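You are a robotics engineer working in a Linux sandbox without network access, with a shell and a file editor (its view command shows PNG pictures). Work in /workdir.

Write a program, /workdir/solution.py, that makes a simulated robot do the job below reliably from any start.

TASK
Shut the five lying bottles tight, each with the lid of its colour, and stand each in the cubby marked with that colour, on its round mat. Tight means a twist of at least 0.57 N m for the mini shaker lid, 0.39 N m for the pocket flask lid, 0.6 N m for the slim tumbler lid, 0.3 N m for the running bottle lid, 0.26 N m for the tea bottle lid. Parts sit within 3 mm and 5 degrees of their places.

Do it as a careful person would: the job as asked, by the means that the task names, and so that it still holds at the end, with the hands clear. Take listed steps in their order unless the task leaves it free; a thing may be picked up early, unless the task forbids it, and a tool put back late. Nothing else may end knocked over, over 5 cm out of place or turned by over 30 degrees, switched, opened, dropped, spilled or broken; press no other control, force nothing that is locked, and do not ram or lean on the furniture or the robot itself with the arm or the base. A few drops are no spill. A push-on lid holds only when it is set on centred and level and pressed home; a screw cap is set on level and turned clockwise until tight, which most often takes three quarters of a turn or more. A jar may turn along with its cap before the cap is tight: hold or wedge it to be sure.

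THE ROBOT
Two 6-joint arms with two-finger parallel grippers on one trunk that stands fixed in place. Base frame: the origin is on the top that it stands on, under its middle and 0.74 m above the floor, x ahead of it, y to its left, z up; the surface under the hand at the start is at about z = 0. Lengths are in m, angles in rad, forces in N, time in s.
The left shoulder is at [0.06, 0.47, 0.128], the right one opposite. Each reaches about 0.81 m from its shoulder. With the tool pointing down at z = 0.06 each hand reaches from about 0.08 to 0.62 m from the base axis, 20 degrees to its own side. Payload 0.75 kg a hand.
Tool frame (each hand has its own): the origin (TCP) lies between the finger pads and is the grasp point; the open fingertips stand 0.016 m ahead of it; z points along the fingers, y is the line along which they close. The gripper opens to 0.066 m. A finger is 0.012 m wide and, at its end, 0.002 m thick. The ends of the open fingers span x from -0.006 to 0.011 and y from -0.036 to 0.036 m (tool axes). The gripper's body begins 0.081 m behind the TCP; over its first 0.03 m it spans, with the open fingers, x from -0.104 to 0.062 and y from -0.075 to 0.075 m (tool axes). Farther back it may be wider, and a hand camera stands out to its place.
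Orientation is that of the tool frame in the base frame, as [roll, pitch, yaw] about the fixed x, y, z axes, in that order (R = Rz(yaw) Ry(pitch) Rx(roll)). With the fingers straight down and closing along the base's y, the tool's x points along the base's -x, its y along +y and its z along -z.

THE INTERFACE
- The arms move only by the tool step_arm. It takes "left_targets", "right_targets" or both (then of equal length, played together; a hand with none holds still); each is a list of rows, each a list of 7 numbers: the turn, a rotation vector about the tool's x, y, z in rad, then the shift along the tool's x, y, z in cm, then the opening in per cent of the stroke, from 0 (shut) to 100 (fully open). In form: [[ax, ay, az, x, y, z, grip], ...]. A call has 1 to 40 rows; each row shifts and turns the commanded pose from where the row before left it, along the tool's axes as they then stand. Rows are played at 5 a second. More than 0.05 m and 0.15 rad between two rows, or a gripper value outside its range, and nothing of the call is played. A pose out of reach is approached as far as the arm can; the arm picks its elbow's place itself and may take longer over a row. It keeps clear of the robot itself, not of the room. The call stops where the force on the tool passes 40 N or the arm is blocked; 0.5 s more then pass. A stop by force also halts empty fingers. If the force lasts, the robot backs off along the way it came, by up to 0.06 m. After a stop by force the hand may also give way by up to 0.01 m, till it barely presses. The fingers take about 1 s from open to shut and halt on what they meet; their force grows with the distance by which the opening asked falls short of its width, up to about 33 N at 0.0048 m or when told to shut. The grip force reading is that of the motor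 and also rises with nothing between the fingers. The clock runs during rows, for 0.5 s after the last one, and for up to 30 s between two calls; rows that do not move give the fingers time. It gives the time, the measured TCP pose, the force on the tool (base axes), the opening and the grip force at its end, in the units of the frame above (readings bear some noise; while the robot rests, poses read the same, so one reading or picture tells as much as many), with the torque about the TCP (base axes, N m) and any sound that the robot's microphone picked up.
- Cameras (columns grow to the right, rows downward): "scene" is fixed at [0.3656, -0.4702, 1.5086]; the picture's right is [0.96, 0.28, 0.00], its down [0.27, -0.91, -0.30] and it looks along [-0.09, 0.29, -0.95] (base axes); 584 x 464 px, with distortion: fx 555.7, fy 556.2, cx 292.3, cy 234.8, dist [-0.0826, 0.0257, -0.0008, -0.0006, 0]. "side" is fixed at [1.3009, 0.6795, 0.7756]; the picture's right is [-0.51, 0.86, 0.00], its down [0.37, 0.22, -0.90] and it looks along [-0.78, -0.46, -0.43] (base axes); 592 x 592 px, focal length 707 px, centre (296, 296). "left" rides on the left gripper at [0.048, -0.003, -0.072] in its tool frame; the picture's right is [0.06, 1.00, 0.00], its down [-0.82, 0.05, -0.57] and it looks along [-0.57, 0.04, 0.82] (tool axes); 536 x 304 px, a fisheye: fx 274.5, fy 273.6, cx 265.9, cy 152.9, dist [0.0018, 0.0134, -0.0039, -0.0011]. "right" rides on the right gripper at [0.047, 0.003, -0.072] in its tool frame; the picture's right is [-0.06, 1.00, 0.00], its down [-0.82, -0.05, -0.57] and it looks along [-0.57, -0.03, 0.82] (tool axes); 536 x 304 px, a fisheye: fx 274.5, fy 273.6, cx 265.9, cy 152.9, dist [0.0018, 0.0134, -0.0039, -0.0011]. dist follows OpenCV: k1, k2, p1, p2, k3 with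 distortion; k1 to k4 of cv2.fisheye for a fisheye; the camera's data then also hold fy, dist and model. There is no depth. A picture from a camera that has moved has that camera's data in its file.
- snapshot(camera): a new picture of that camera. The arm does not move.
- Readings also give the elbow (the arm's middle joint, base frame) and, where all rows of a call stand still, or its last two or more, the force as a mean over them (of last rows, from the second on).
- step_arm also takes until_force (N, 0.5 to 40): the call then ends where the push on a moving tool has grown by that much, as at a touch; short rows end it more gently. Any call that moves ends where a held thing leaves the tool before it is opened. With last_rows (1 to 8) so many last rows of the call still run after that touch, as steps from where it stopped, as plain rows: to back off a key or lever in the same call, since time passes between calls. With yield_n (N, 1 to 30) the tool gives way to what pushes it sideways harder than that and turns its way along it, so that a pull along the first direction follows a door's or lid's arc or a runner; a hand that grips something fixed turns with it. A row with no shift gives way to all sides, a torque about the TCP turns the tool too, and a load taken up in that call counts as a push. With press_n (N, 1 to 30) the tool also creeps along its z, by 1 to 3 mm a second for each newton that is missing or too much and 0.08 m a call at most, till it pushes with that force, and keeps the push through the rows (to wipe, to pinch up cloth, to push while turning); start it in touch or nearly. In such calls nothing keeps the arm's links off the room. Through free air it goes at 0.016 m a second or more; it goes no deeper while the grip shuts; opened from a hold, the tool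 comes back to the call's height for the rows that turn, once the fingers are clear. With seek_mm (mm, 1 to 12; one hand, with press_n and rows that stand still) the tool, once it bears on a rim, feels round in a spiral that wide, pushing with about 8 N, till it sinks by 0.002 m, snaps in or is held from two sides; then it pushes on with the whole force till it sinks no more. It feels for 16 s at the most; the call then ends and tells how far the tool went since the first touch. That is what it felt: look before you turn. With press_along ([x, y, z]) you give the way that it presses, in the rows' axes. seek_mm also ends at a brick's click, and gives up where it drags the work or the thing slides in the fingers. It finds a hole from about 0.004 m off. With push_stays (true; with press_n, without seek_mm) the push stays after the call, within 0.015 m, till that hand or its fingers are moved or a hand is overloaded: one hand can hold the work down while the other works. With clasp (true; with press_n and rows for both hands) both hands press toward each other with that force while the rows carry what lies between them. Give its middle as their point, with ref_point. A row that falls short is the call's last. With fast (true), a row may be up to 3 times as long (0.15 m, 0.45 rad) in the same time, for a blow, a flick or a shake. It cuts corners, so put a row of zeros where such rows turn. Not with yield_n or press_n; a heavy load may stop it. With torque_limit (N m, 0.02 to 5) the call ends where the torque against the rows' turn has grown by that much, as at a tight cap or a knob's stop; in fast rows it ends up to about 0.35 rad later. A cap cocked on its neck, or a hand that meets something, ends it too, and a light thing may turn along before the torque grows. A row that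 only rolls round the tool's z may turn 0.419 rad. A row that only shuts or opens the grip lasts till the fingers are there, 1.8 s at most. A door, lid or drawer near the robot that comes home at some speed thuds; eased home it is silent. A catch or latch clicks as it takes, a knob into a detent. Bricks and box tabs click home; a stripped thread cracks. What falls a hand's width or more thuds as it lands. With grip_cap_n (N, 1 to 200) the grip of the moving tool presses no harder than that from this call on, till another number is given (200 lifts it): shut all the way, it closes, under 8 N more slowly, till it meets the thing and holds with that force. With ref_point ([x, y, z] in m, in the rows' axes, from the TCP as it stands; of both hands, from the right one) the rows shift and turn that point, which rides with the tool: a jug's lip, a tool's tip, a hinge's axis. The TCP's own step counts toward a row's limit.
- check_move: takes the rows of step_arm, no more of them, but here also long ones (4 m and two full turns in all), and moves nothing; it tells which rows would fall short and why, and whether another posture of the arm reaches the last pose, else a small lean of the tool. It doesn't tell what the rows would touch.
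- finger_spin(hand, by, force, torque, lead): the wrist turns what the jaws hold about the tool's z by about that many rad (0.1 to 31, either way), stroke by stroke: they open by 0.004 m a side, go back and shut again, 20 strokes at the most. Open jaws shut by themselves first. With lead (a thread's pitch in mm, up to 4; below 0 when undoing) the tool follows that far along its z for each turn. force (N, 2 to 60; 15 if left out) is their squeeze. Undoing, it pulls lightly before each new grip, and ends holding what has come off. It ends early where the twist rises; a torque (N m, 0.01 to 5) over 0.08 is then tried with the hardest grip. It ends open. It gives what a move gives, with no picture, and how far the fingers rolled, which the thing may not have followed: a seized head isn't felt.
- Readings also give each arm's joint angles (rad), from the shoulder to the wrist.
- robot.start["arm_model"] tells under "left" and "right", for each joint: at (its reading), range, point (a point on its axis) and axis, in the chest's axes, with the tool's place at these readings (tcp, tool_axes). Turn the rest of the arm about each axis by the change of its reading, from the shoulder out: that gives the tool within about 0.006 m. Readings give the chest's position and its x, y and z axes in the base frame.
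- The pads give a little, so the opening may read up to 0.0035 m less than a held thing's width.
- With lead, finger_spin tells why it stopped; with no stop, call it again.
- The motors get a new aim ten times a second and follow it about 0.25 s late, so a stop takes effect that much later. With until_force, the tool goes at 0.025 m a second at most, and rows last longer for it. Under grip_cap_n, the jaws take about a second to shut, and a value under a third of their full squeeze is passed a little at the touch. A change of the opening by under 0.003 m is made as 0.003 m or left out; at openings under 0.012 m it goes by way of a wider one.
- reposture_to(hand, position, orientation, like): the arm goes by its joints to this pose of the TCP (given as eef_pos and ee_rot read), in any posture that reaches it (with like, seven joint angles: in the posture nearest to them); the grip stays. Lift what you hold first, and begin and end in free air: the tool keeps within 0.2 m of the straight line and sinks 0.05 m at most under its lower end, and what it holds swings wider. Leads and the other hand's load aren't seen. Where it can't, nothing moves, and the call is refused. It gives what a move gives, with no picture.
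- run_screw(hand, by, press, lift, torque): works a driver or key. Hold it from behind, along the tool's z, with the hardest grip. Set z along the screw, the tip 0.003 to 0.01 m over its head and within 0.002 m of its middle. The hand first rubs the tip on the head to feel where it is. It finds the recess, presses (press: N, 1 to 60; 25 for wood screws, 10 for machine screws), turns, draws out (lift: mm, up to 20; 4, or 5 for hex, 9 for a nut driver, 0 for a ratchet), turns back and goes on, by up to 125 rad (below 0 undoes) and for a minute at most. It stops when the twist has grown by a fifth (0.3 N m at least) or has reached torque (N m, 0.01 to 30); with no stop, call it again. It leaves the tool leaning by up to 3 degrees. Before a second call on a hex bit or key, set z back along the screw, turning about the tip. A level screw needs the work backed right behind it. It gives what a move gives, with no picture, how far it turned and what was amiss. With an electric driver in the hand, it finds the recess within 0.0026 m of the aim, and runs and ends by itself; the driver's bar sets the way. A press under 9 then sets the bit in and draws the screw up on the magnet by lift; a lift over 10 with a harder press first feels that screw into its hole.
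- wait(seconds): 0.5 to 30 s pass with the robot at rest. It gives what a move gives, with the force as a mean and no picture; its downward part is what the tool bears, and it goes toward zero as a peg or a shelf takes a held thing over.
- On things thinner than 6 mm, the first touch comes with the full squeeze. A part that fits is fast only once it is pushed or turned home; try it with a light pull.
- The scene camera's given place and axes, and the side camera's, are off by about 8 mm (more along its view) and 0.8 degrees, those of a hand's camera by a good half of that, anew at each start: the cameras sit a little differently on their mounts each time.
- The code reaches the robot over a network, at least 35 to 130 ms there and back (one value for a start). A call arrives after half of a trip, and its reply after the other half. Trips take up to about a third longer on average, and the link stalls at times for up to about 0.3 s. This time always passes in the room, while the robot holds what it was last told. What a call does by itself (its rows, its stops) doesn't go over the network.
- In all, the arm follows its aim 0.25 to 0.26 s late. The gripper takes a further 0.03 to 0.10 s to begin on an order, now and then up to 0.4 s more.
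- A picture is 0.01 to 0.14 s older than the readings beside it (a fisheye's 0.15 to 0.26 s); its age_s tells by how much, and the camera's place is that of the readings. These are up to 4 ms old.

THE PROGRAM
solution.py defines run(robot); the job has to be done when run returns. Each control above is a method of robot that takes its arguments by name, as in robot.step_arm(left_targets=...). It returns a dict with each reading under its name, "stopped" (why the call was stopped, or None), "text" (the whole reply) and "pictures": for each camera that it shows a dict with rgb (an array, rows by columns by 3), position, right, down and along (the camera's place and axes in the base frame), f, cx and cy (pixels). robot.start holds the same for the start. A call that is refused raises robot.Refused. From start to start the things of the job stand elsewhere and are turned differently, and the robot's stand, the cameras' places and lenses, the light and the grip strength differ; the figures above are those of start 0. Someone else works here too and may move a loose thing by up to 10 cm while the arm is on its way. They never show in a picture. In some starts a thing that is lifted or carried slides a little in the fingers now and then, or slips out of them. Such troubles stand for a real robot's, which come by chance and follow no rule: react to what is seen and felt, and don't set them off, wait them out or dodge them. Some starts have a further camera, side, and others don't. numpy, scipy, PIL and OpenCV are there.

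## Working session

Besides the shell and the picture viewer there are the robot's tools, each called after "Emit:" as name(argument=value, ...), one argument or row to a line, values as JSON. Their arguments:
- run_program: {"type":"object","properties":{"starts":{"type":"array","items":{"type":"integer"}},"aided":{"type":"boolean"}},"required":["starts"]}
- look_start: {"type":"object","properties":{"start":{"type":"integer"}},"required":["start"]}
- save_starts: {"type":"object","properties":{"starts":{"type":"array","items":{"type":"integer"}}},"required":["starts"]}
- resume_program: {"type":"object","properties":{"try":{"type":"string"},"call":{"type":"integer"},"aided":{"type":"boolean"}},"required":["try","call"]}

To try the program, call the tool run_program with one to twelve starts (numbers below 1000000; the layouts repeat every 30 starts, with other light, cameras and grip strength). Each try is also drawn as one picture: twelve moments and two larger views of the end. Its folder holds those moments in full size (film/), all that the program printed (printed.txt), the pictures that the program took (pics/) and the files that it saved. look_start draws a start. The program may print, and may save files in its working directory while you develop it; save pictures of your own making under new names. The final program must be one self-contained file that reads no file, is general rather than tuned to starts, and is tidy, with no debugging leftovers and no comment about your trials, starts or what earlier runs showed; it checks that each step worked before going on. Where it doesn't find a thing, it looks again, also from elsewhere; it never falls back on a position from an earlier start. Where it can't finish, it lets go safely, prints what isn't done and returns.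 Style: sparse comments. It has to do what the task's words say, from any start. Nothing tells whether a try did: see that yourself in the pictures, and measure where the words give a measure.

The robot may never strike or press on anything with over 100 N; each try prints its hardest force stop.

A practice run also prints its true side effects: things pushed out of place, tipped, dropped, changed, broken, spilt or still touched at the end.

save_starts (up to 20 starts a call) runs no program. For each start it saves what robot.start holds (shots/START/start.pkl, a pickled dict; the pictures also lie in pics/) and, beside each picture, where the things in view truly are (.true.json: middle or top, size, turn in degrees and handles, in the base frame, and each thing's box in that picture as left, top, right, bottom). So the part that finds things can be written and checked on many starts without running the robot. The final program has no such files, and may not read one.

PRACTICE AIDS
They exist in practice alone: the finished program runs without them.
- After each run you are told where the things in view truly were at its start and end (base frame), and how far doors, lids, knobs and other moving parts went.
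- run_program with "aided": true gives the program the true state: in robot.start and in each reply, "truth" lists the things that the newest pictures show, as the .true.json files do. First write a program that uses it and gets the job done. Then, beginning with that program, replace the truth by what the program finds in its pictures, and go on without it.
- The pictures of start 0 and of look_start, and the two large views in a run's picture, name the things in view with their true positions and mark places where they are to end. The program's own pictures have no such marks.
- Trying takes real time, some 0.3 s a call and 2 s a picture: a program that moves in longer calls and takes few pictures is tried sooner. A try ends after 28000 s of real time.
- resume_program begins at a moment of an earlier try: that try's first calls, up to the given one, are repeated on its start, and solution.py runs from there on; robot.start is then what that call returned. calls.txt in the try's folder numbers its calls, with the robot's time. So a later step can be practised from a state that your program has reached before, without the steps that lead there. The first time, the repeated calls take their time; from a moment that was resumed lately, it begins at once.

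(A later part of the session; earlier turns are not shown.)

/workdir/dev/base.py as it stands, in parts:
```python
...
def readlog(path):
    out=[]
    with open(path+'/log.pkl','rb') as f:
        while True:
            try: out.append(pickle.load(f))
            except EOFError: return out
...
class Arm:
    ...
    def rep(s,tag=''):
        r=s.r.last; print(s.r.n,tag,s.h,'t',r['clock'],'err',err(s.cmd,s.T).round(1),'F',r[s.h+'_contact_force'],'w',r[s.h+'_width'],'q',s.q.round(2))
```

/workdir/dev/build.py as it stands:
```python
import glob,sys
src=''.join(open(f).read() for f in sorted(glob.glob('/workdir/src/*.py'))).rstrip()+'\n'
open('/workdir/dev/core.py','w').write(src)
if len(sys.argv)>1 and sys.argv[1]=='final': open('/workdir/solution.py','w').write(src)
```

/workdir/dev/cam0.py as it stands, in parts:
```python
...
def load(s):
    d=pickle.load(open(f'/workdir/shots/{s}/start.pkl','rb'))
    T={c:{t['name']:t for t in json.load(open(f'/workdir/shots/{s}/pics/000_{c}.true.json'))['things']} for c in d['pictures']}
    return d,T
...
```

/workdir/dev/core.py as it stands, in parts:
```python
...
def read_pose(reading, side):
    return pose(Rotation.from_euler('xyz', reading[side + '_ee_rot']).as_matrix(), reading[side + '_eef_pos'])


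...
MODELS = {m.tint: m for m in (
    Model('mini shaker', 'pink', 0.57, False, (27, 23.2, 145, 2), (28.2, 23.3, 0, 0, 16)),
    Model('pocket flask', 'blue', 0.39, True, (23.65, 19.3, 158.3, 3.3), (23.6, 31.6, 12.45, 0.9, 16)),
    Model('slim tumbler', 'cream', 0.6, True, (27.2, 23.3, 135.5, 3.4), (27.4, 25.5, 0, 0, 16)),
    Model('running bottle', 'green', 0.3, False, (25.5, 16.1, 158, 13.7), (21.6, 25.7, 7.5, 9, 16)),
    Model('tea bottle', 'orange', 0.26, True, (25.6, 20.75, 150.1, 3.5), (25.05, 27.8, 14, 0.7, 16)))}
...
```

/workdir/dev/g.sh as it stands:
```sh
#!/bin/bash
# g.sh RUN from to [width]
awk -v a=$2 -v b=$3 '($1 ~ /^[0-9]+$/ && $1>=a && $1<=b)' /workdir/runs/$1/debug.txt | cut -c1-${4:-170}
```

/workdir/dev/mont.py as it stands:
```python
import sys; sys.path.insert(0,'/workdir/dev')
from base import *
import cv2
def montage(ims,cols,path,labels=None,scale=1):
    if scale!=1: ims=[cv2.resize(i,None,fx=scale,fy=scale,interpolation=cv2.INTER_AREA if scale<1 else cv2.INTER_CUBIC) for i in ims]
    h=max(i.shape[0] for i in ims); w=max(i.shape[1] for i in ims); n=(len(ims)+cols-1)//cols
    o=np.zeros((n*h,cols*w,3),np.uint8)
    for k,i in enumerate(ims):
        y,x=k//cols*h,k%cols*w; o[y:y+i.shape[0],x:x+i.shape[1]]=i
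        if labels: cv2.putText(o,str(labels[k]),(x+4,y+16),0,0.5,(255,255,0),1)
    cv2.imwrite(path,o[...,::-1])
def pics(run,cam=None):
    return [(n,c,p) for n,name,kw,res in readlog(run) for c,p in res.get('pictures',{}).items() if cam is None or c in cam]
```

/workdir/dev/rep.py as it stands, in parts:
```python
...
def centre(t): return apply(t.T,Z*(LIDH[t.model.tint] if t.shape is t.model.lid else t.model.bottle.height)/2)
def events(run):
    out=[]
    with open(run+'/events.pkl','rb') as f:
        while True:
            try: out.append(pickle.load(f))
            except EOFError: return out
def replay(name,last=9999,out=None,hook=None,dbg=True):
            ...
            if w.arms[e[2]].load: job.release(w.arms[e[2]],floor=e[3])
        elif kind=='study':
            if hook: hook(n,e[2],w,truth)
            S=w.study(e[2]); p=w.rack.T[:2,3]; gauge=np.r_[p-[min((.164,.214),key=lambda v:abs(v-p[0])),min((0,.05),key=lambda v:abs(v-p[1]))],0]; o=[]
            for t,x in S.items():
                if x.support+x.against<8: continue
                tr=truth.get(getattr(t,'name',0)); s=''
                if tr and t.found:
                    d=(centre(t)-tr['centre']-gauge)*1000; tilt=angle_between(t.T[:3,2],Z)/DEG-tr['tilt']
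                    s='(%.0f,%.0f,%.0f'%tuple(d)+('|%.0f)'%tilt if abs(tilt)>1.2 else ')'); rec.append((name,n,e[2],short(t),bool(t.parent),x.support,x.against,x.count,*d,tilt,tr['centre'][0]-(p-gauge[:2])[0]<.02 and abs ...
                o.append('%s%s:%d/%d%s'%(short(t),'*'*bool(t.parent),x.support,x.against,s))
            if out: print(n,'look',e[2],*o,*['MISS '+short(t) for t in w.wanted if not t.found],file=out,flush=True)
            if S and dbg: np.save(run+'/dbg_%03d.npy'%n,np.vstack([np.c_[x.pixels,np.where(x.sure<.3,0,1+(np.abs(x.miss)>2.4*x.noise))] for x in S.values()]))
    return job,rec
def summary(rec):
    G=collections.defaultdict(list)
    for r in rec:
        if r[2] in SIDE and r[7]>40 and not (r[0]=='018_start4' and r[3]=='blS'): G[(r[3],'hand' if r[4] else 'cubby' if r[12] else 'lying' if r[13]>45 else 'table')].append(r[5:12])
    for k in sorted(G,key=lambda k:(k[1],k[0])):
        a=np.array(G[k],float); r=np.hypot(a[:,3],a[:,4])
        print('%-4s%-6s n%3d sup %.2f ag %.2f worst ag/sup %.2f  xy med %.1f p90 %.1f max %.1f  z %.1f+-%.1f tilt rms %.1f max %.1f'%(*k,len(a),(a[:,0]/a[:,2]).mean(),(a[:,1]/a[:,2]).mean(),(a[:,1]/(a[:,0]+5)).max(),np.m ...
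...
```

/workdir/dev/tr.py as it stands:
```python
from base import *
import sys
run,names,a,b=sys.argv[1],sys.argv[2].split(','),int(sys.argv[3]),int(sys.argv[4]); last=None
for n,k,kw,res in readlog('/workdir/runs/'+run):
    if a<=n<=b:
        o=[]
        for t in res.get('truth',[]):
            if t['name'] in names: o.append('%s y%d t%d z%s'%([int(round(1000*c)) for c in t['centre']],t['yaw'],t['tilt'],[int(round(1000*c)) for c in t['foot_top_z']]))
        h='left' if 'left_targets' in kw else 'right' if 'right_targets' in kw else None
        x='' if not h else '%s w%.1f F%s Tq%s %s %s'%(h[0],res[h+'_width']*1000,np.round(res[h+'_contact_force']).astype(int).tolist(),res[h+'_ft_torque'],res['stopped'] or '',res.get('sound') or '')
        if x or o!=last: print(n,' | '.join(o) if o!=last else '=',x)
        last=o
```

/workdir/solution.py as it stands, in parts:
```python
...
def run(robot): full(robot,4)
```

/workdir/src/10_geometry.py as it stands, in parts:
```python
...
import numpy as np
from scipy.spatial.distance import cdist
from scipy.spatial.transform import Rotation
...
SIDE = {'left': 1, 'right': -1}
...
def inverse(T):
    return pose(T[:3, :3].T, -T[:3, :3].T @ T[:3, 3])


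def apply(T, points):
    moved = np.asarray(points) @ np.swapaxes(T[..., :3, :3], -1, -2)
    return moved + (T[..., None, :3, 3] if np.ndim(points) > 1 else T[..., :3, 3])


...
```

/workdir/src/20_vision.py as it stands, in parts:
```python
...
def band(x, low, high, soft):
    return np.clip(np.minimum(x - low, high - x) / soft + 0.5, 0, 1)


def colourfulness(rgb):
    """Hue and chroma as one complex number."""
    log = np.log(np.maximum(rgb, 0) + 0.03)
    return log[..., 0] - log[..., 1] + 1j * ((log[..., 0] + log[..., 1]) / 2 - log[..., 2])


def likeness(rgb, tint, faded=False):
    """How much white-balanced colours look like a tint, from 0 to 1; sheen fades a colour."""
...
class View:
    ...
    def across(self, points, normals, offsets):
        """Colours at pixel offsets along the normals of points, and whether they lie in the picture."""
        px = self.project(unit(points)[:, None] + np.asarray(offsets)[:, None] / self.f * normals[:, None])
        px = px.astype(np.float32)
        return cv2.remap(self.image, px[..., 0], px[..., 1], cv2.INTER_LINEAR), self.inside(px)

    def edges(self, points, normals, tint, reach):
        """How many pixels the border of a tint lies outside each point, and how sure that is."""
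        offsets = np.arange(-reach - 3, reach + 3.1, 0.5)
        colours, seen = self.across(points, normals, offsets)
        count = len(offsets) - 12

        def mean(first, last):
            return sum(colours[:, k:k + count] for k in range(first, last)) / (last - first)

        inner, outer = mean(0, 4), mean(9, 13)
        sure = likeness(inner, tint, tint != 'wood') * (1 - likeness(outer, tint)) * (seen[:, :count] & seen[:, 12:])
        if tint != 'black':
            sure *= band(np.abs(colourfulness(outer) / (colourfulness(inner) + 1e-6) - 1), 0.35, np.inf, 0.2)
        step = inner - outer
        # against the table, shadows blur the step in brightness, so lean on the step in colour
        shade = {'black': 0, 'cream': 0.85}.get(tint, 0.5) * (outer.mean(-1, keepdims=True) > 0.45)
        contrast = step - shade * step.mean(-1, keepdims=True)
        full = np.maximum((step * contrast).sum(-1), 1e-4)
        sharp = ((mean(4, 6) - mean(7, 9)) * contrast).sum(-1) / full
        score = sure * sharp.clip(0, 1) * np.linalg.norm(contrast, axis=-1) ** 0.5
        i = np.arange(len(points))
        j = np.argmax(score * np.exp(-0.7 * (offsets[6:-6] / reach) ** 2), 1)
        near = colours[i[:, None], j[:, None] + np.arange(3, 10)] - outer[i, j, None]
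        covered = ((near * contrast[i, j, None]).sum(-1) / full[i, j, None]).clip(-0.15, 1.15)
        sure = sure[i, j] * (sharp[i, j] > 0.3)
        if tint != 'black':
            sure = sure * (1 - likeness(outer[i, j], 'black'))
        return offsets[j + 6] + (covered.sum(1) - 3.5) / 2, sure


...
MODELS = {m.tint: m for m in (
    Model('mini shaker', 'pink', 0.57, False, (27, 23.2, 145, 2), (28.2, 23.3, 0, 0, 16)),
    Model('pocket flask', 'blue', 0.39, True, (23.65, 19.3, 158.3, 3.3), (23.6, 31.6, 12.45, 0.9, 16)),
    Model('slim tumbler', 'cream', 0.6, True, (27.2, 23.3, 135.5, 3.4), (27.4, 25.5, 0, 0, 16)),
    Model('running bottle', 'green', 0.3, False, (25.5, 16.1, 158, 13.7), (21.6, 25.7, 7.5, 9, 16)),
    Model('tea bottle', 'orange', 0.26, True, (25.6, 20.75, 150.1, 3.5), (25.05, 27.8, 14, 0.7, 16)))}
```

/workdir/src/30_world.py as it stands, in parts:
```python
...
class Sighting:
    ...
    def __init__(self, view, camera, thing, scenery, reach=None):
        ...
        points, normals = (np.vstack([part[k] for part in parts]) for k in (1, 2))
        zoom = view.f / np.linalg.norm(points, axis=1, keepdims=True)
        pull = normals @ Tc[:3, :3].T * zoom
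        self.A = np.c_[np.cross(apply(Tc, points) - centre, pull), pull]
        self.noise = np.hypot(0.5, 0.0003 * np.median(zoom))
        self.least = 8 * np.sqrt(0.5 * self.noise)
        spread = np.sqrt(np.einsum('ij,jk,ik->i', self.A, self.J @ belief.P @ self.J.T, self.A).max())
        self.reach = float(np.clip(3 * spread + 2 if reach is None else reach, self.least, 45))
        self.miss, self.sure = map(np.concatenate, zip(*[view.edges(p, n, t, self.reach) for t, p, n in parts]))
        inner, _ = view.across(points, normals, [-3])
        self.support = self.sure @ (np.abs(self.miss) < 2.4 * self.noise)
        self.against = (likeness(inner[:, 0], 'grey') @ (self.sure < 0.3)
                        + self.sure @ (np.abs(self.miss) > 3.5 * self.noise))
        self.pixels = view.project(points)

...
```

```bash
cd /workdir; export OMP_NUM_THREADS=1; cp -r src src_v018; python3 - <<'EOF'
import re
p='dev/rep.py'; s=open(p).read()
s=s.replace("d=(centre(t)-tr['centre']-gauge)*1000;","d=(apply(inverse(w.rack.T),centre(t))+np.r_[p,0]-gauge-tr['centre'])*1000;")
s=s.replace("if r[2] in SIDE and r[7]>40 and","if r[2] in SIDE and r[7]>40 and not r[14] and").replace("tr['tilt']))\n","tr['tilt'],t.shelved))\n")
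open(p,'w').write(s)
p='src/20_vision.py'; s=open(p).read()
a=s.index("    def edges(self"); b=s.index("        step = inner - outer")
s=s[:a]+'''    def edges(self, points, normals, tint, reach, rim=0.0):
        """How many pixels the border of a tint lies outside each point, and how sure that is.
        Seen at a glancing angle, a rim that many pixels wide may mirror the room and show no tint."""
        offsets = np.arange(-reach - 3 - rim, reach + 3.1, 0.5)
        colours, seen = self.across(points, normals, offsets)
        count = len(offsets) - 12

        def mean(first, last):
            return sum(colours[:, k:k + count] for k in range(first, last)) / (last - first)

        inner, outer = mean(0, 4), mean(9, 13)
        sure = tinted = likeness(inner, tint, tint != 'wood')
        if tint != 'black':
            sure = sure * band(np.abs(colourfulness(outer) / (colourfulness(inner) + 1e-6) - 1), 0.35, np.inf, 0.2)
        if rim > 1:
            behind = maximum_filter1d(tinted, 2 * int(rim) + 1, origin=int(rim), mode='nearest')
            sure = np.maximum(sure, behind * band(np.abs(np.log((inner + 0.03) / (outer + 0.03))).max(-1), 0.2, 9, 0.1))
        sure = sure * (1 - likeness(outer, tint)) * (seen[:, :count] & seen[:, 12:] & (offsets[6:-6] >= -reach))
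'''+s[b:]
s=s.replace("(25.5, 16.1, 158, 13.7)","(26.5, 16.1, 158, 13.7)").replace("(27, 23.2, 145, 2)","(27.5, 23.2, 145, 2)")
open(p,'w').write(s)
p='src/10_geometry.py'; s=open(p).read()
s=s.replace("from scipy.spatial.distance","from scipy.ndimage import maximum_filter1d\nfrom scipy.spatial.distance")
open(p,'w').write(s)
p='src/30_world.py'; s=open(p).read()
s=s.replace("        self.miss, self.sure = map(np.concatenate, zip(*[view.edges(p, n, t, self.reach) for t, p, n in parts]))",
"""        rim = 0.3 * np.median(zoom) * thing.shape.radius if isinstance(thing.shape, Solid) and self.reach < 2.5 * self.least else 0
        self.miss, self.sure = map(np.concatenate, zip(*[view.edges(p, n, t, self.reach, rim) for t, p, n in parts]))""")
open(p,'w').write(s)
EOF
python3 dev/build.py; cd dev; python3 rep.py 018_start1,018_start4,018_start6,018_start2
```

```text
blS cubby  n 12 sup 0.41 ag 0.02 worst ag/sup 0.36  xy med 1.3 p90 6.2 max 9.6  z 0.1+-0.0 tilt rms 0.3 max 1.0
crS cubby  n 17 sup 0.43 ag 0.00 worst ag/sup 0.00  xy med 1.2 p90 1.5 max 1.6  z -0.2+-0.0 tilt rms 0.0 max 0.0
grS cubby  n 18 sup 0.74 ag 0.01 worst ag/sup 0.04  xy med 0.5 p90 0.7 max 1.0  z -0.0+-0.0 tilt rms 0.0 max 0.0
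orS cubby  n 27 sup 0.68 ag 0.01 worst ag/sup 0.07  xy med 1.0 p90 1.1 max 1.2  z 0.1+-0.0 tilt rms 0.0 max 0.0
piS cubby  n 15 sup 0.81 ag 0.00 worst ag/sup 0.03  xy med 0.6 p90 0.8 max 1.2  z -0.5+-0.0 tilt rms 0.0 max 0.0
bl  hand   n 20 sup 0.69 ag 0.00 worst ag/sup 0.04  xy med 0.6 p90 1.3 max 1.6  z -0.2+-0.7 tilt rms 0.3 max 0.6
blL hand   n 16 sup 0.82 ag 0.01 worst ag/sup 0.03  xy med 0.8 p90 1.3 max 1.7  z 0.7+-0.6 tilt rms 0.7 max 1.2
blS hand   n 19 sup 0.70 ag 0.01 worst ag/sup 0.08  xy med 1.2 p90 1.9 max 2.9  z 0.2+-2.0 tilt rms 0.3 max 0.7
cr  hand   n 13 sup 0.65 ag 0.05 worst ag/sup 0.27  xy med 0.7 p90 1.1 max 1.6  z 0.3+-0.8 tilt rms 0.4 max 0.8
crL hand   n 18 sup 0.68 ag 0.04 worst ag/sup 0.15  xy med 1.0 p90 1.6 max 1.9  z -0.9+-0.7 tilt rms 1.1 max 2.3
crS hand   n 19 sup 0.64 ag 0.00 worst ag/sup 0.01  xy med 0.8 p90 1.2 max 1.3  z -0.2+-0.6 tilt rms 0.4 max 0.6
gr  hand   n 16 sup 0.64 ag 0.14 worst ag/sup 0.47  xy med 0.9 p90 4.8 max 8.1  z 0.9+-2.8 tilt rms 3.4 max 13.0
grL hand   n 17 sup 0.71 ag 0.02 worst ag/sup 0.07  xy med 0.9 p90 2.3 max 3.4  z -0.8+-1.2 tilt rms 0.5 max 1.3
grS hand   n 14 sup 0.64 ag 0.05 worst ag/sup 0.27  xy med 0.6 p90 0.9 max 1.4  z -0.0+-0.5 tilt rms 0.4 max 0.6
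or  hand   n 14 sup 0.84 ag 0.03 worst ag/sup 0.09  xy med 0.8 p90 1.4 max 2.1  z 0.3+-0.6 tilt rms 0.5 max 0.7
orL hand   n 18 sup 0.91 ag 0.01 worst ag/sup 0.03  xy med 1.0 p90 1.4 max 2.0  z 0.5+-0.6 tilt rms 0.6 max 1.0
orS hand   n 12 sup 0.72 ag 0.04 worst ag/sup 0.34  xy med 1.5 p90 3.5 max 3.6  z -0.4+-0.7 tilt rms 2.1 max 3.5
pi  hand   n 18 sup 0.68 ag 0.07 worst ag/sup 0.42  xy med 1.1 p90 2.1 max 3.8  z -0.2+-1.1 tilt rms 0.5 max 1.4
piL hand   n 17 sup 0.76 ag 0.01 worst ag/sup 0.11  xy med 1.1 p90 1.8 max 1.9  z -0.4+-0.5 tilt rms 0.5 max 1.1
piS hand   n 18 sup 0.73 ag 0.02 worst ag/sup 0.12  xy med 0.8 p90 1.2 max 1.2  z -0.5+-0.5 tilt rms 0.7 max 0.9
bl  lying  n 43 sup 0.81 ag 0.01 worst ag/sup 0.07  xy med 0.4 p90 0.7 max 0.9  z -0.3+-0.0 tilt rms 0.0 max 0.0
cr  lying  n 70 sup 0.70 ag 0.01 worst ag/sup 0.14  xy med 0.9 p90 1.5 max 2.3  z 0.2+-0.0 tilt rms 0.0 max 0.0
gr  lying  n 41 sup 0.84 ag 0.02 worst ag/sup 0.10  xy med 0.8 p90 1.5 max 1.7  z -0.5+-0.0 tilt rms 0.0 max 0.0
or  lying  n 47 sup 0.77 ag 0.01 worst ag/sup 0.22  xy med 0.5 p90 1.5 max 296.2  z -0.4+-7.1 tilt rms 13.1 max 90.0
pi  lying  n 27 sup 0.84 ag 0.04 worst ag/sup 0.18  xy med 0.9 p90 2.4 max 3.4  z -0.5+-0.0 tilt rms 0.0 max 0.0
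bl  table  n  4 sup 0.79 ag 0.00 worst ag/sup 0.00  xy med 0.8 p90 1.5 max 1.7  z 0.1+-0.0 tilt rms 0.0 max 0.0
blL table  n 40 sup 0.87 ag 0.01 worst ag/sup 0.07  xy med 0.6 p90 1.1 max 1.8  z 0.2+-0.0 tilt rms 0.0 max 0.0
blS table  n 16 sup 0.80 ag 0.02 worst ag/sup 0.36  xy med 1.4 p90 2.7 max 3.1  z 0.1+-0.0 tilt rms 0.0 max 0.0
cr  table  n  3 sup 0.62 ag 0.10 worst ag/sup 0.18  xy med 0.8 p90 1.1 max 1.2  z -0.3+-0.0 tilt rms 0.0 max 0.0
crL table  n 40 sup 0.77 ag 0.01 worst ag/sup 0.11  xy med 0.4 p90 0.8 max 0.9  z -0.5+-0.0 tilt rms 0.0 max 0.0
crS table  n 12 sup 0.69 ag 0.04 worst ag/sup 0.36  xy med 0.9 p90 2.2 max 2.9  z -0.3+-0.0 tilt rms 0.0 max 0.0
gr  table  n  4 sup 0.70 ag 0.05 worst ag/sup 0.13  xy med 1.0 p90 1.2 max 1.2  z -0.0+-0.0 tilt rms 0.0 max 0.0
grL table  n 43 sup 0.77 ag 0.02 worst ag/sup 0.13  xy med 0.5 p90 1.1 max 6.5  z -0.7+-0.0 tilt rms 0.0 max 0.0
grS table  n  8 sup 0.68 ag 0.10 worst ag/sup 0.32  xy med 1.0 p90 1.6 max 2.9  z 0.0+-0.0 tilt rms 0.0 max 0.0
or  table  n  3 sup 0.63 ag 0.02 worst ag/sup 0.08  xy med 1.5 p90 1.9 max 2.0  z 0.0+-0.0 tilt rms 0.0 max 0.0
orL table  n 70 sup 0.91 ag 0.01 worst ag/sup 0.10  xy med 0.5 p90 0.9 max 1.6  z 0.3+-0.0 tilt rms 0.0 max 0.0
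orS table  n 12 sup 0.74 ag 0.04 worst ag/sup 0.29  xy med 1.2 p90 8.0 max 11.1  z 0.0+-0.0 tilt rms 0.0 max 0.0
pi  table  n  3 sup 0.62 ag 0.02 worst ag/sup 0.08  xy med 1.5 p90 3.3 max 3.7  z -0.5+-0.0 tilt rms 0.0 max 0.0
piL table  n 24 sup 0.81 ag 0.01 worst ag/sup 0.15  xy med 0.5 p90 1.1 max 1.7  z -0.5+-0.0 tilt rms 0.0 max 0.0
piS table  n 12 sup 0.72 ag 0.06 worst ag/sup 0.17  xy med 0.8 p90 1.6 max 1.8  z -0.5+-0.0 tilt rms 0.0 max 0.0
t 79.62476205825806
```

```bash
cd /workdir/dev; export OMP_NUM_THREADS=1; cat > worst.py <<'EOF'
import pickle,numpy as np,sys,itertools
rec=pickle.load(open('/tmp/rec.pkl','rb')); lim=float(sys.argv[1]) if len(sys.argv)>1 else 3
bad=[r for r in rec if r[2] in('left','right') and r[7]>30 and not r[14] and not (r[0]=='018_start4' and r[3]=='blS') and (np.linalg.norm(r[8:11])>lim or abs(r[11])>2 or r[6]>.33*r[5]+2)]
for k,g in itertools.groupby(bad,lambda r:r[0]):
    print(k,'; '.join('%d %s%s %d/%d(%.0f,%.0f,%.0f|%.0f)'%(r[1],r[3],'*'*r[4],r[5],r[6],*r[8:12]) for r in g))
EOF
python3 worst.py; grep -h "^5[456][0-9] " ../runs/018_start6/rep.txt | cut -c1-150
```

```text
018_start1 50 pi* 58/3(-2,-3,-1|-0); 54 pi 68/0(-1,-3,-0|0); 203 orS 71/15(4,-8,0|0); 217 orS* 46/17(-1,1,1|3); 219 orS* 107/14(-2,1,0|-3); 221 orS* 106/12(-3,0,-1|-3); 223 orS* 105/4(-4,-1,0|-3); 225 orS* 19/0(-4,0,1|-4); 235 orS 19/0(-9,-3,0|0); 538 grL* 77/2(3,-1,-3|-0); 544 grL 63/0(6,-3,-1|0); 546 grL 74/1(5,-2,-1|0); 548 grL 72/1(5,-2,-1|0); 551 grL 86/0(5,-1,-1|0); 558 grL* 70/3(3,-1,-1|1); 572 gr* 75/8(3,2,-3|-1); 574 gr* 53/22(-0,-1,1|-0); 583 gr* 32/17(-0,1,-1|0); 585 gr* 46/20(-0,-1,2|1); 591 gr* 43/18(-1,-0,2|2)
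018_start4 11 or 8/5(-3,10,-0|-0); 14 or 58/0(-2,3,-0|-0); 51 or 27/3(-105,277,49|-90); 55 or 23/2(-105,276,49|-90); 90 pi 38/7(2,3,-0|-0); 415 gr* 76/8(3,0,-2|-0); 417 gr* 79/7(0,-2,4|1); 429 gr* 26/13(-0,1,-0|0); 437 gr* 41/21(-1,1,1|1); 551 grS 25/12(6,-5,-0|0); 687 grS 25/9(4,-3,-0|0)
018_start6 43 pi* 28/14(-1,0,-0|-0); 405 crL* 70/8(1,0,-1|2); 551 gr* 44/3(1,-6,7|-2); 560 gr* 24/10(0,-0,-0|1); 567 gr* 60/0(3,-8,7|13)
018_start2 94 blS 114/7(2,2,0|0); 103 blS 55/22(1,0,0|0); 213 crS 58/22(0,-1,-0|0); 285 blS* 94/8(1,2,7|0); 287 blS* 88/3(1,0,7|1); 299 blS 23/6(8,5,0|-1); 301 blS 18/8(6,3,0|0); 396 orS 54/15(3,-11,0|0)
540 look left gr:78/2(0,0,-1)
543 look left gr:83/4(0,1,-1)
549 look left gr*:74/9(2,0,-0)
551 look left gr*:44/3(1,-6,7|-2)
555 look left gr:72/2(-1,-1,-0)
560 look right gr*:24/10(0,-0,-0|1) grL*:67/0(0,-0,-2)
562 look right gr*:48/3(1,-0,1|2) grL*:53/0(0,-0,-1)
567 look right gr*:60/0(3,-8,7|13) grL*:51/0(0,0,-1)
569 look right rack:23/2 grL*:93/0(-0,1,-1|1)
```

```bash
cd /workdir/dev; export OMP_NUM_THREADS=1; cat > mz.py <<'EOF'
from mont import *
import sys,os
# mz.py run/n[:x0:y0:x1:y1],... cols scale gamma
cols=int(sys.argv[2]); sc=float(sys.argv[3]); gam=float(sys.argv[4]) if len(sys.argv)>4 else .7
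ims=[];names=[];cache={}
for spec in sys.argv[1].split(','):
    if '/' in spec: run,spec=spec.split('/')
    if run not in cache: cache={run:{n:p['rgb'] for n,c,p in pics('/workdir/runs/'+run)}}
    n,*b=map(int,spec.split(':')); x0,y0,x1,y1=b or (0,0,999,999)
    im=cache[run][n][y0:y1,x0:x1]; im=(255*(im/255.)**gam).astype(np.uint8)
    im=cv2.resize(im,None,fx=sc,fy=sc,interpolation=cv2.INTER_CUBIC)
    f='/workdir/runs/%s/dbg_%03d.npy'%(run,n)
    if os.path.exists(f) and len(sys.argv)<=5:
        for x,y,k in np.load(f): cv2.circle(im,(int((x+.5-x0)*sc),int((y+.5-y0)*sc)),1,[(90,90,255),(0,255,0),(255,0,0)][int(k)],-1)
    ims.append(im); names.append('%s %d'%(run[-2:],n))
montage(ims,cols,'/workdir/pics/m.png',names)
EOF
python3 mz.py 018_start6/551:130:0:410:304,560:200:0:400:150,562:170:0:370:150,567:170:0:370:150,018_start1/574:130:0:410:304,583:200:0:400:150,585:170:0:370:150,018_start4/417:130:0:410:304 4 1.7
```

```text
(no output)
```

View /workdir/pics/m.png

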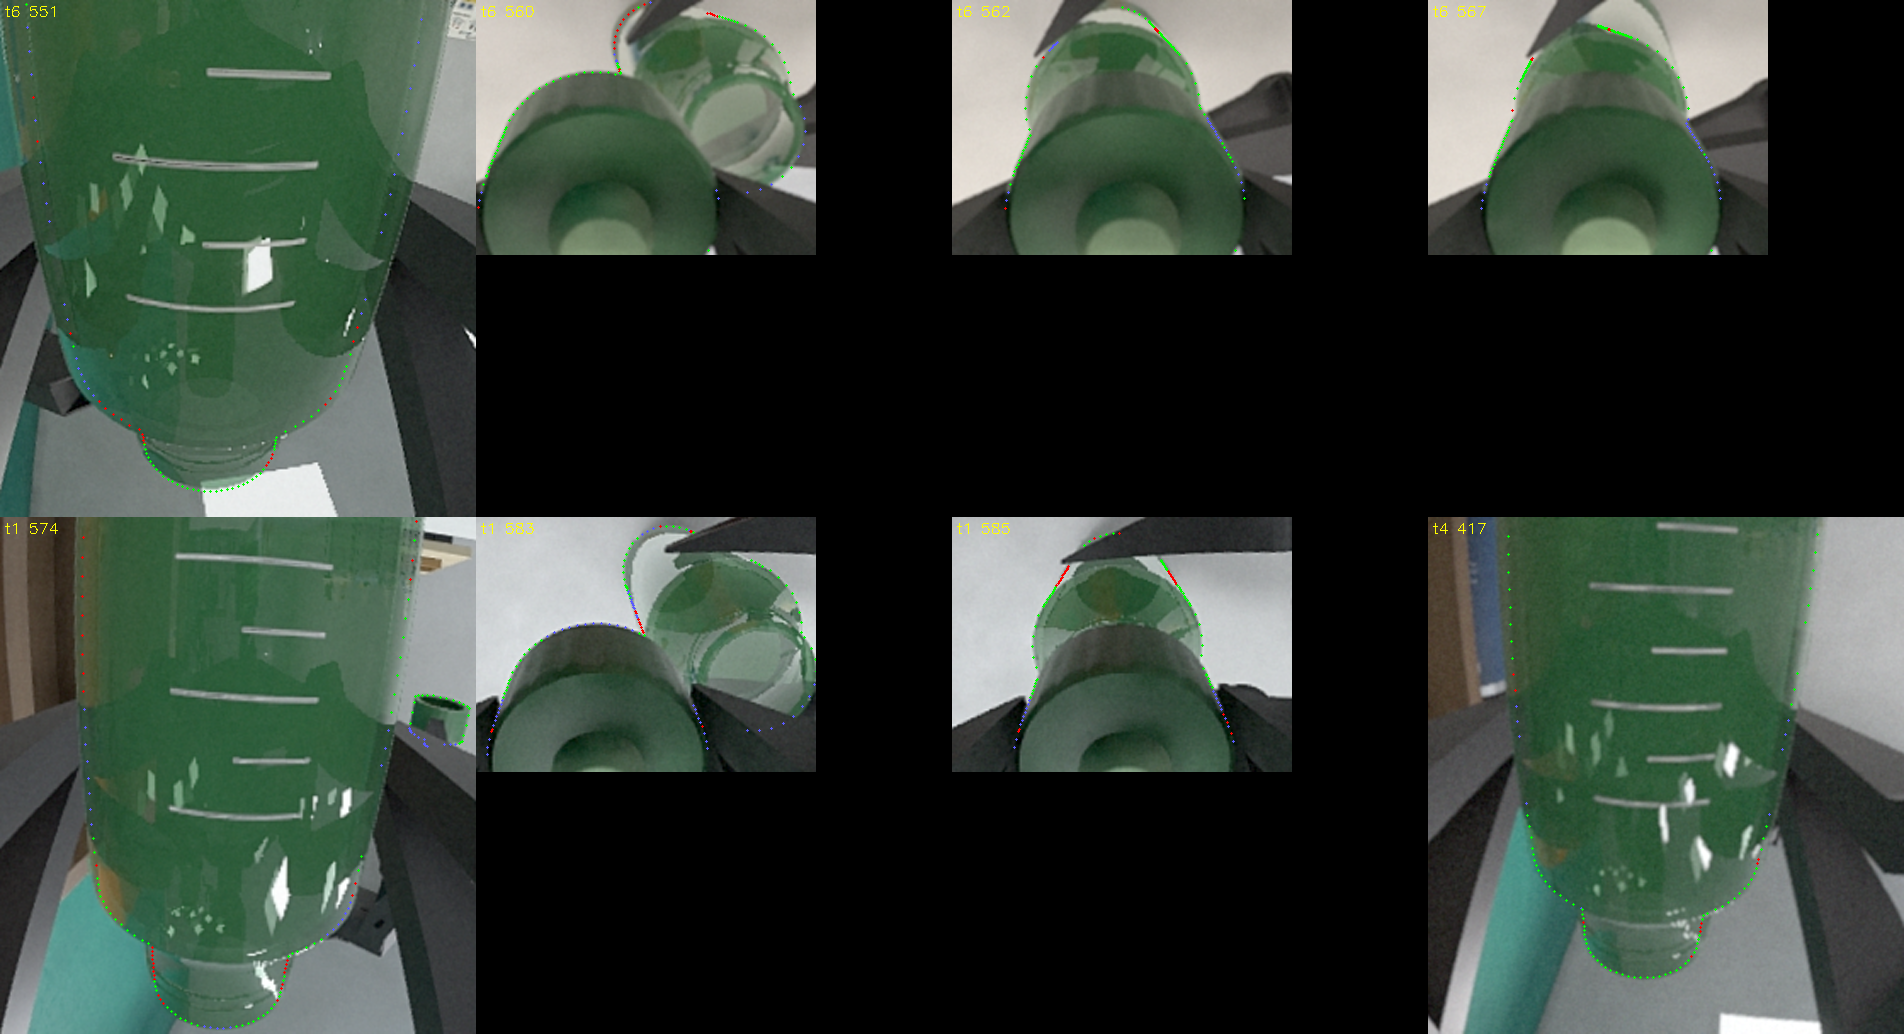

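```bash
cd /workdir/dev; export OMP_NUM_THREADS=1; cat > slip.py <<'EOF'
from rep import *
for name in sys.argv[1].split(','):
    run='/workdir/runs/'+name; L={n:res for n,k,kw,res in readlog(run)}; held={}
    def flush(side):
        if side in held:
            nm,n0,rows=held.pop(side)
            if len(rows)>1:
                a=np.array(rows); d=a[:,1:]-a[0,1:]
                if np.abs(d[:,:3]).max()>2.9 or np.abs(d[:,3]).max()>2.5:
                    keep=[k for k in range(1,len(a)) if np.abs(d[k]-d[k-1]).max()>1.9]
                    print(name,side[0],nm,n0,' '.join('%d:(%.0f,%.0f,%.0f|%.0f)'%(a[k,0],*d[k]) for k in keep[:6]))
    for e in events(run):
        if e[0]=='attach': flush(e[2]); held[e[2]]=(MODELS[e[3][0]].name+' lid'*e[3][1],e[1],[])
        elif e[0]=='release': flush(e[2])
        elif e[0]=='call':
            side=e[2]; r=L[e[1]]
            if side in held:
                if r[side+'_gripper_force']<15 or 'lid' in held[side][0] and r[side+'_eef_pos'][2]<.185 and len(held[side][2])>3 and abs(r[side+'_eef_pos'][1])<.1: flush(side); continue
                t={t['name']:t for t in r.get('truth',[])}.get(held[side][0])
                if t:
                    T=read_pose(r,side); held[side][2].append([e[1],*(apply(inverse(T),np.array(t['centre']))*1000),0])
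EOF
python3 slip.py 018_start1,018_start4,018_start6,018_start2; python3 tr.py 018_start6 'running bottle' 543 556;  python3 tr.py 018_start2 'pocket flask' 278 302
```

```text
018_start1 r mini shaker 46 49:(13,19,14|0)
018_start1 l mini shaker lid 32 35:(-3,-1,-2|0)
018_start1 l mini shaker 110 113:(2,-2,-3|0)
018_start1 r tea bottle 152 155:(16,20,10|0)
018_start1 l tea bottle lid 140 143:(-2,-1,-0|0)
018_start1 r tea bottle 215 218:(3,2,-5|0)
018_start1 l pocket flask 280 283:(11,-11,6|0)
018_start1 r pocket flask lid 269 272:(-1,-8,-2|0) 296:(-4,-4,1|0)
018_start1 r pocket flask 356 359:(9,0,-7|0)
018_start1 r slim tumbler 403 406:(14,20,9|0)
018_start1 l slim tumbler 470 473:(5,-6,-4|0)
018_start1 r running bottle lid 534 537:(-7,-4,-8|0)
018_start1 l running bottle 570 573:(10,-14,7|0)
018_start1 r running bottle lid 556 559:(-3,-2,1|0) 582:(-7,1,4|0) 584:(-5,2,4|0) 598:(-1,5,3|0)
018_start1 r running bottle 637 640:(5,3,-4|0)
018_start4 l pocket flask 47 50:(2,-2,1|0)
018_start4 r pocket flask lid 31 60:(1,-2,0|0)
018_start4 l pocket flask 110 113:(1,-0,-3|0)
018_start4 l pocket flask 129 132:(0,2,3|0) 133:(4,-1,3|0)
018_start4 r pocket flask 176 179:(-3,0,5|0)
018_start4 r mini shaker 240 243:(-6,-8,-3|0)
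018_start4 l running bottle 413 416:(2,-4,3|0)
018_start4 r running bottle lid 397 428:(1,-2,0|0)
018_start6 r mini shaker 39 42:(-3,3,6|0)
018_start6 l mini shaker lid 27 30:(-8,5,2|0) 54:(-12,5,1|0)
018_start6 l mini shaker 110 113:(2,4,-3|0)
018_start6 r tea bottle 159 162:(0,7,1|0)
018_start6 l tea bottle lid 145 148:(6,5,0|0) 174:(1,6,-2|0)
018_start6 l tea bottle 225 228:(-2,6,-6|0)
018_start6 l pocket flask 306 309:(-6,-2,-1|0)
018_start6 r pocket flask lid 295 298:(6,-5,0|0) 322:(1,-6,0|0)
018_start6 r pocket flask 370 373:(3,1,1|0)
018_start6 r slim tumbler 420 423:(1,6,-0|0)
018_start6 l slim tumbler lid 403 406:(2,-2,1|0) 435:(-3,-1,-1|0)
018_start6 l slim tumbler 498 501:(3,-3,0|0)
018_start6 l running bottle 547 550:(-5,1,-2|0)
018_start6 r running bottle lid 533 536:(4,3,-1|0) 559:(1,3,-0|0)
018_start6 l running bottle 558 580:(-5,-4,-2|0)
018_start2 l pocket flask 45 48:(-12,13,-13|0)
018_start2 r pocket flask lid 32 58:(3,-0,1|0)
018_start2 r pocket flask 106 109:(-1,2,-3|0) 110:(1,2,1|0)
018_start2 r slim tumbler 142 145:(5,-3,1|0)
018_start2 l slim tumbler 224 227:(-8,3,10|0)
018_start2 r pocket flask 281 284:(-5,5,8|0) 288:(-8,4,1|0) 290:(-10,3,-2|0)
018_start2 r tea bottle 349 352:(6,-2,2|0)
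018_start2 r tea bottle 411 414:(1,2,-1|0)
018_start2 l mini shaker lid 465 468:(-1,2,4|0)
543 [320, 434, 27] y78 t90 z[0, 53] 
544 = l w65.7 F[1, -1, -4] Tq[-0.03, -0.02, 0.07]  
545 = l w65.7 F[0, 0, -6] Tq[-0.02, -0.08, 0.13]  
546 = l w65.7 F[1, -1, -4] Tq[-0.02, 0.01, -0.05]  
547 [320, 435, 27] y79 t90 z[0, 54] l w50.8 F[1, 1, -1] Tq[-0.04, 0.01, -0.02]  
548 [319, 435, 51] y79 t90 z[25, 78] l w50.8 F[0, 1, -7] Tq[-0.07, -0.17, -0.08]  
550 [410, -85, 106] y10 t3 z[26, 187] l w49.9 F[1, 1, 3] Tq[-0.1, 0.01, -0.14]  
552 [408, -86, 80] y10 t2 z[0, 160] l w49.9 F[1, 1, 4] Tq[0.18, 0.12, 0.02]  
553 [407, -87, 79] y10 t1 z[0, 159] l w49.9 F[0, 2, 8] Tq[0.15, 0.09, 0.04]  
554 [407, -87, 79] y10 t0 z[0, 159] l w66.0 F[0, 0, 4] Tq[-0.06, -0.06, 0.04]  
555 [407, -87, 79] y10 t0 z[0, 158] 
556 = l w66.0 F[7, -9, -6] Tq[-0.01, -0.02, 0.03]  
278 [222, -601, 79] y69 t0 z[0, 158] 
279 = r w66.0 F[-3, 2, 1] Tq[-0.09, 0.07, -0.01]  
280 = r w66.0 F[-5, 0, 0] Tq[0.0, -0.17, -0.06]  
281 [223, -601, 79] y69 t0 z[0, 158] r w46.8 F[-3, -1, -1] Tq[-0.09, 0.03, -0.04]  
282 [223, -600, 103] y69 t0 z[24, 183] r w46.8 F[0, -1, -7] Tq[0.03, -0.25, -0.01]  
284 [297, -229, 97] y61 t12 z[13, 181] r w46.8 F[1, 0, 1] Tq[0.16, 0.01, -0.01]  
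286 [284, -240, 94] y55 t12 z[9, 178] r w46.8 F[10, 6, -4] Tq[-0.06, 0.1, 0.19]  
288 [258, -255, 92] y44 t20 z[7, 178] r w46.8 F[10, 5, -4] Tq[0.03, -0.09, 0.2]  
290 [217, -257, 97] y40 t7 z[14, 180] r w46.8 F[2, 0, 0] Tq[-0.14, -0.23, -0.02]  
292 [216, -257, 95] y40 t7 z[12, 177] r w46.8 F[-5, -4, 0] Tq[-0.07, -0.11, -0.03]  
293 [217, -257, 93] y40 t6 z[11, 175] r w46.8 F[-5, -3, 9] Tq[-0.2, 0.14, -0.12]  
294 [217, -257, 93] y40 t5 z[11, 175] r w46.8 F[0, -1, -1] Tq[0.03, 0.34, 0.08]  
295 [218, -256, 93] y40 t6 z[11, 175] r w46.8 F[1, 1, -6] Tq[-0.01, 0.16, -0.01]  
296 [218, -256, 94] y40 t6 z[12, 176] r w46.8 F[8, 4, -6] Tq[-0.05, -0.16, 0.0]  
297 [217, -257, 93] y40 t5 z[11, 175] r w46.8 F[-2, -1, 6] Tq[-0.09, -0.26, -0.04]  
298 [221, -259, 92] y40 t2 z[12, 172] r w54.8 F[-1, -1, 3] Tq[-0.07, 0.1, -0.01]  
299 [223, -258, 91] y40 t1 z[12, 171] 
300 [224, -257, 91] y40 t0 z[12, 170] r w54.8 F[0, 0, -5] Tq[0.02, 0.06, 0.16]  
302 = r w54.8 F[8, 4, -3] Tq[-0.14, 0.09, 0.07]  
```

```bash
cd /workdir/dev; export OMP_NUM_THREADS=1; awk '$1>=270 && $1<=303' ../runs/018_start2/rep.txt | cut -c1-170; ./g.sh 018_start2 270 303 | grep -v glide | grep -v "^... look"; python3 mz.py 018_start2/278,283,285,287,289,291,299,301,303 3 1.2
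```

```text
273 look right blS:116/1(0,2,0)
275 look right blS:116/0(0,2,0)
278 look right blS:132/0(0,2,0)
283 look right blS*:124/0(-1,1,1)
285 look right rack:15/1 pi:34/1(-0,-0,-0) blS*:94/8(1,2,7)
287 look right rack:9/1 pi:22/0(-0,-0,-0) blS*:88/3(1,0,7) or:8/0(0,0,-0)
289 look right blS*:143/0(1,1,1) or:16/0(0,0,-0)
291 look right rack:16/0 blS*:76/1(1,0,0)
299 look right rack:12/0 blS:23/6(8,5,0)
301 look right rack:25/1 blS:18/8(6,3,0) or:19/0(0,0,-0)
270 > next_step
270 STEP shelve pocket flask right 497.8
271 > pick right blS
278 > close_on right blS
297 > release right
301 off mat [ 0.67 -2.32]
302 > close_on right blSTraceback (most recent call last):
  File "/workdir/dev/mz.py", line 10, in <module>
    im=cache[run][n][y0:y1,x0:x1]; im=(255*(im/255.)**gam).astype(np.uint8)
       ~~~~~~~~~~^^^
KeyError: 303
```

View /workdir/pics/m.png

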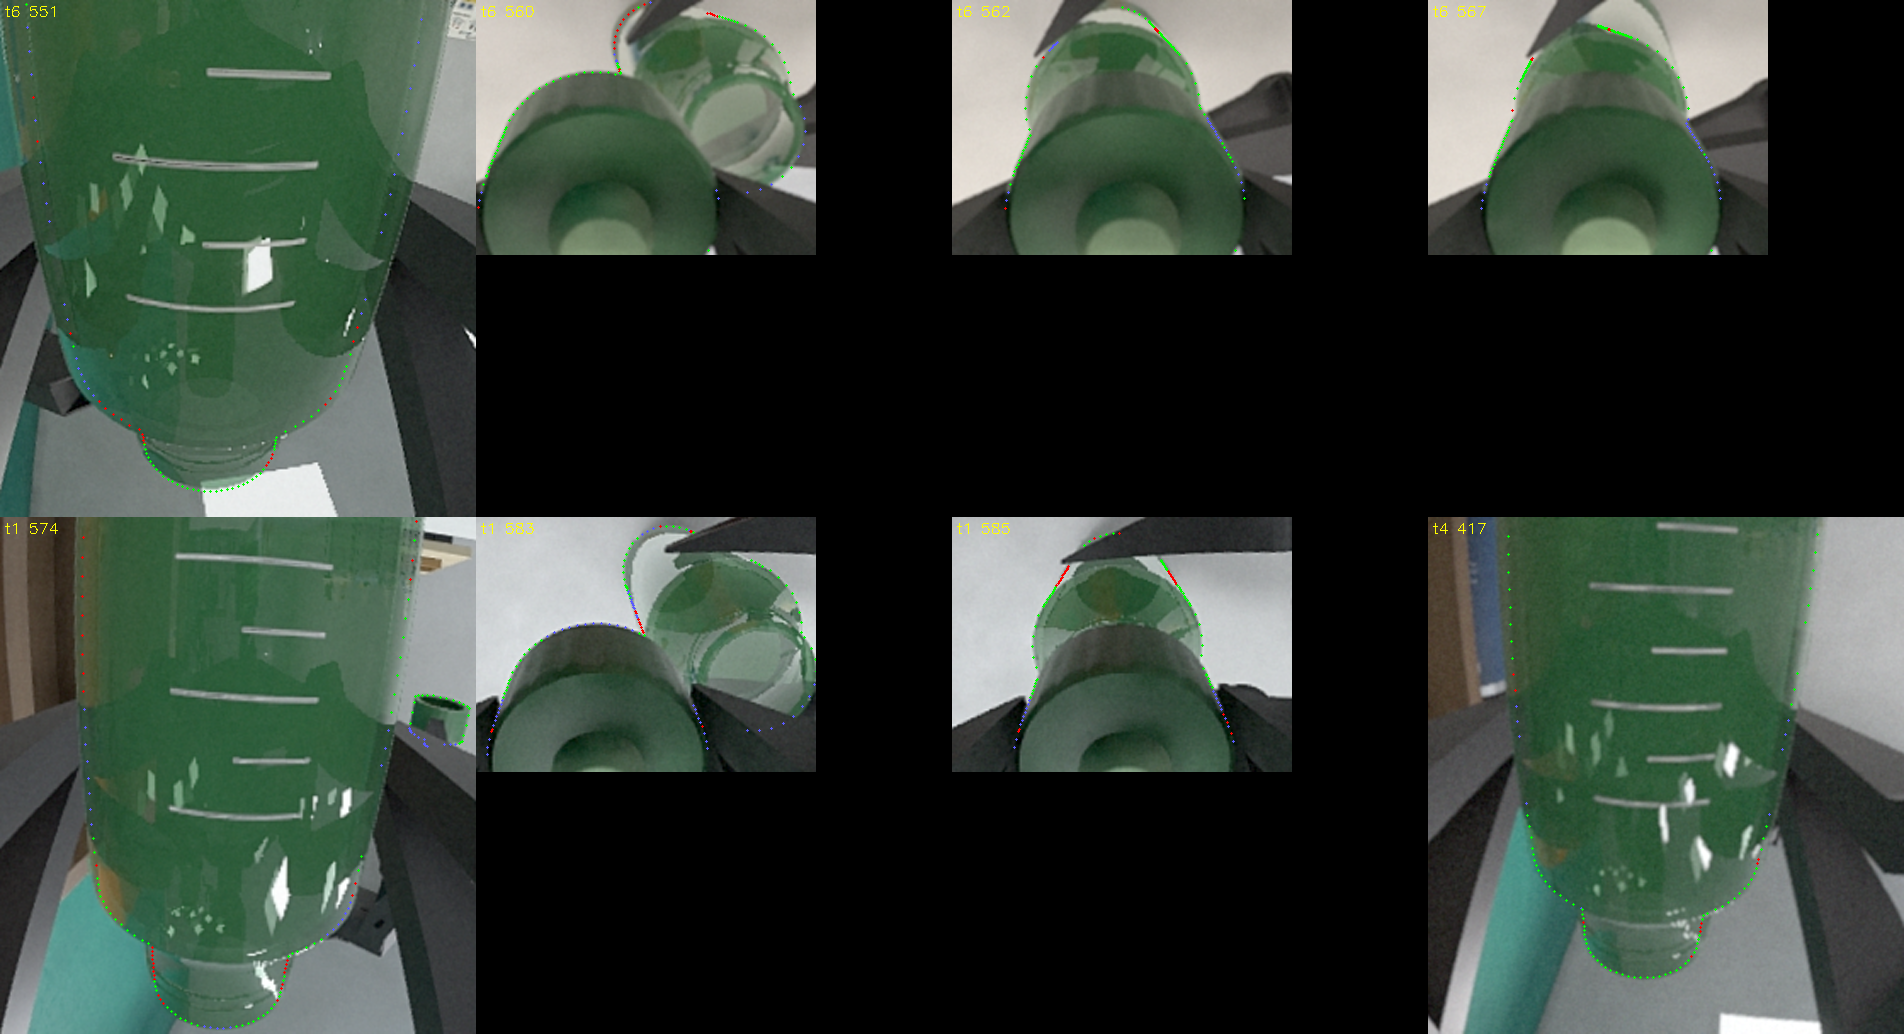

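```bash
cd /workdir/dev; export OMP_NUM_THREADS=1; python3 mz.py 018_start2/283,285,287,289,299,301 3 1
```

```text
(no output)
```

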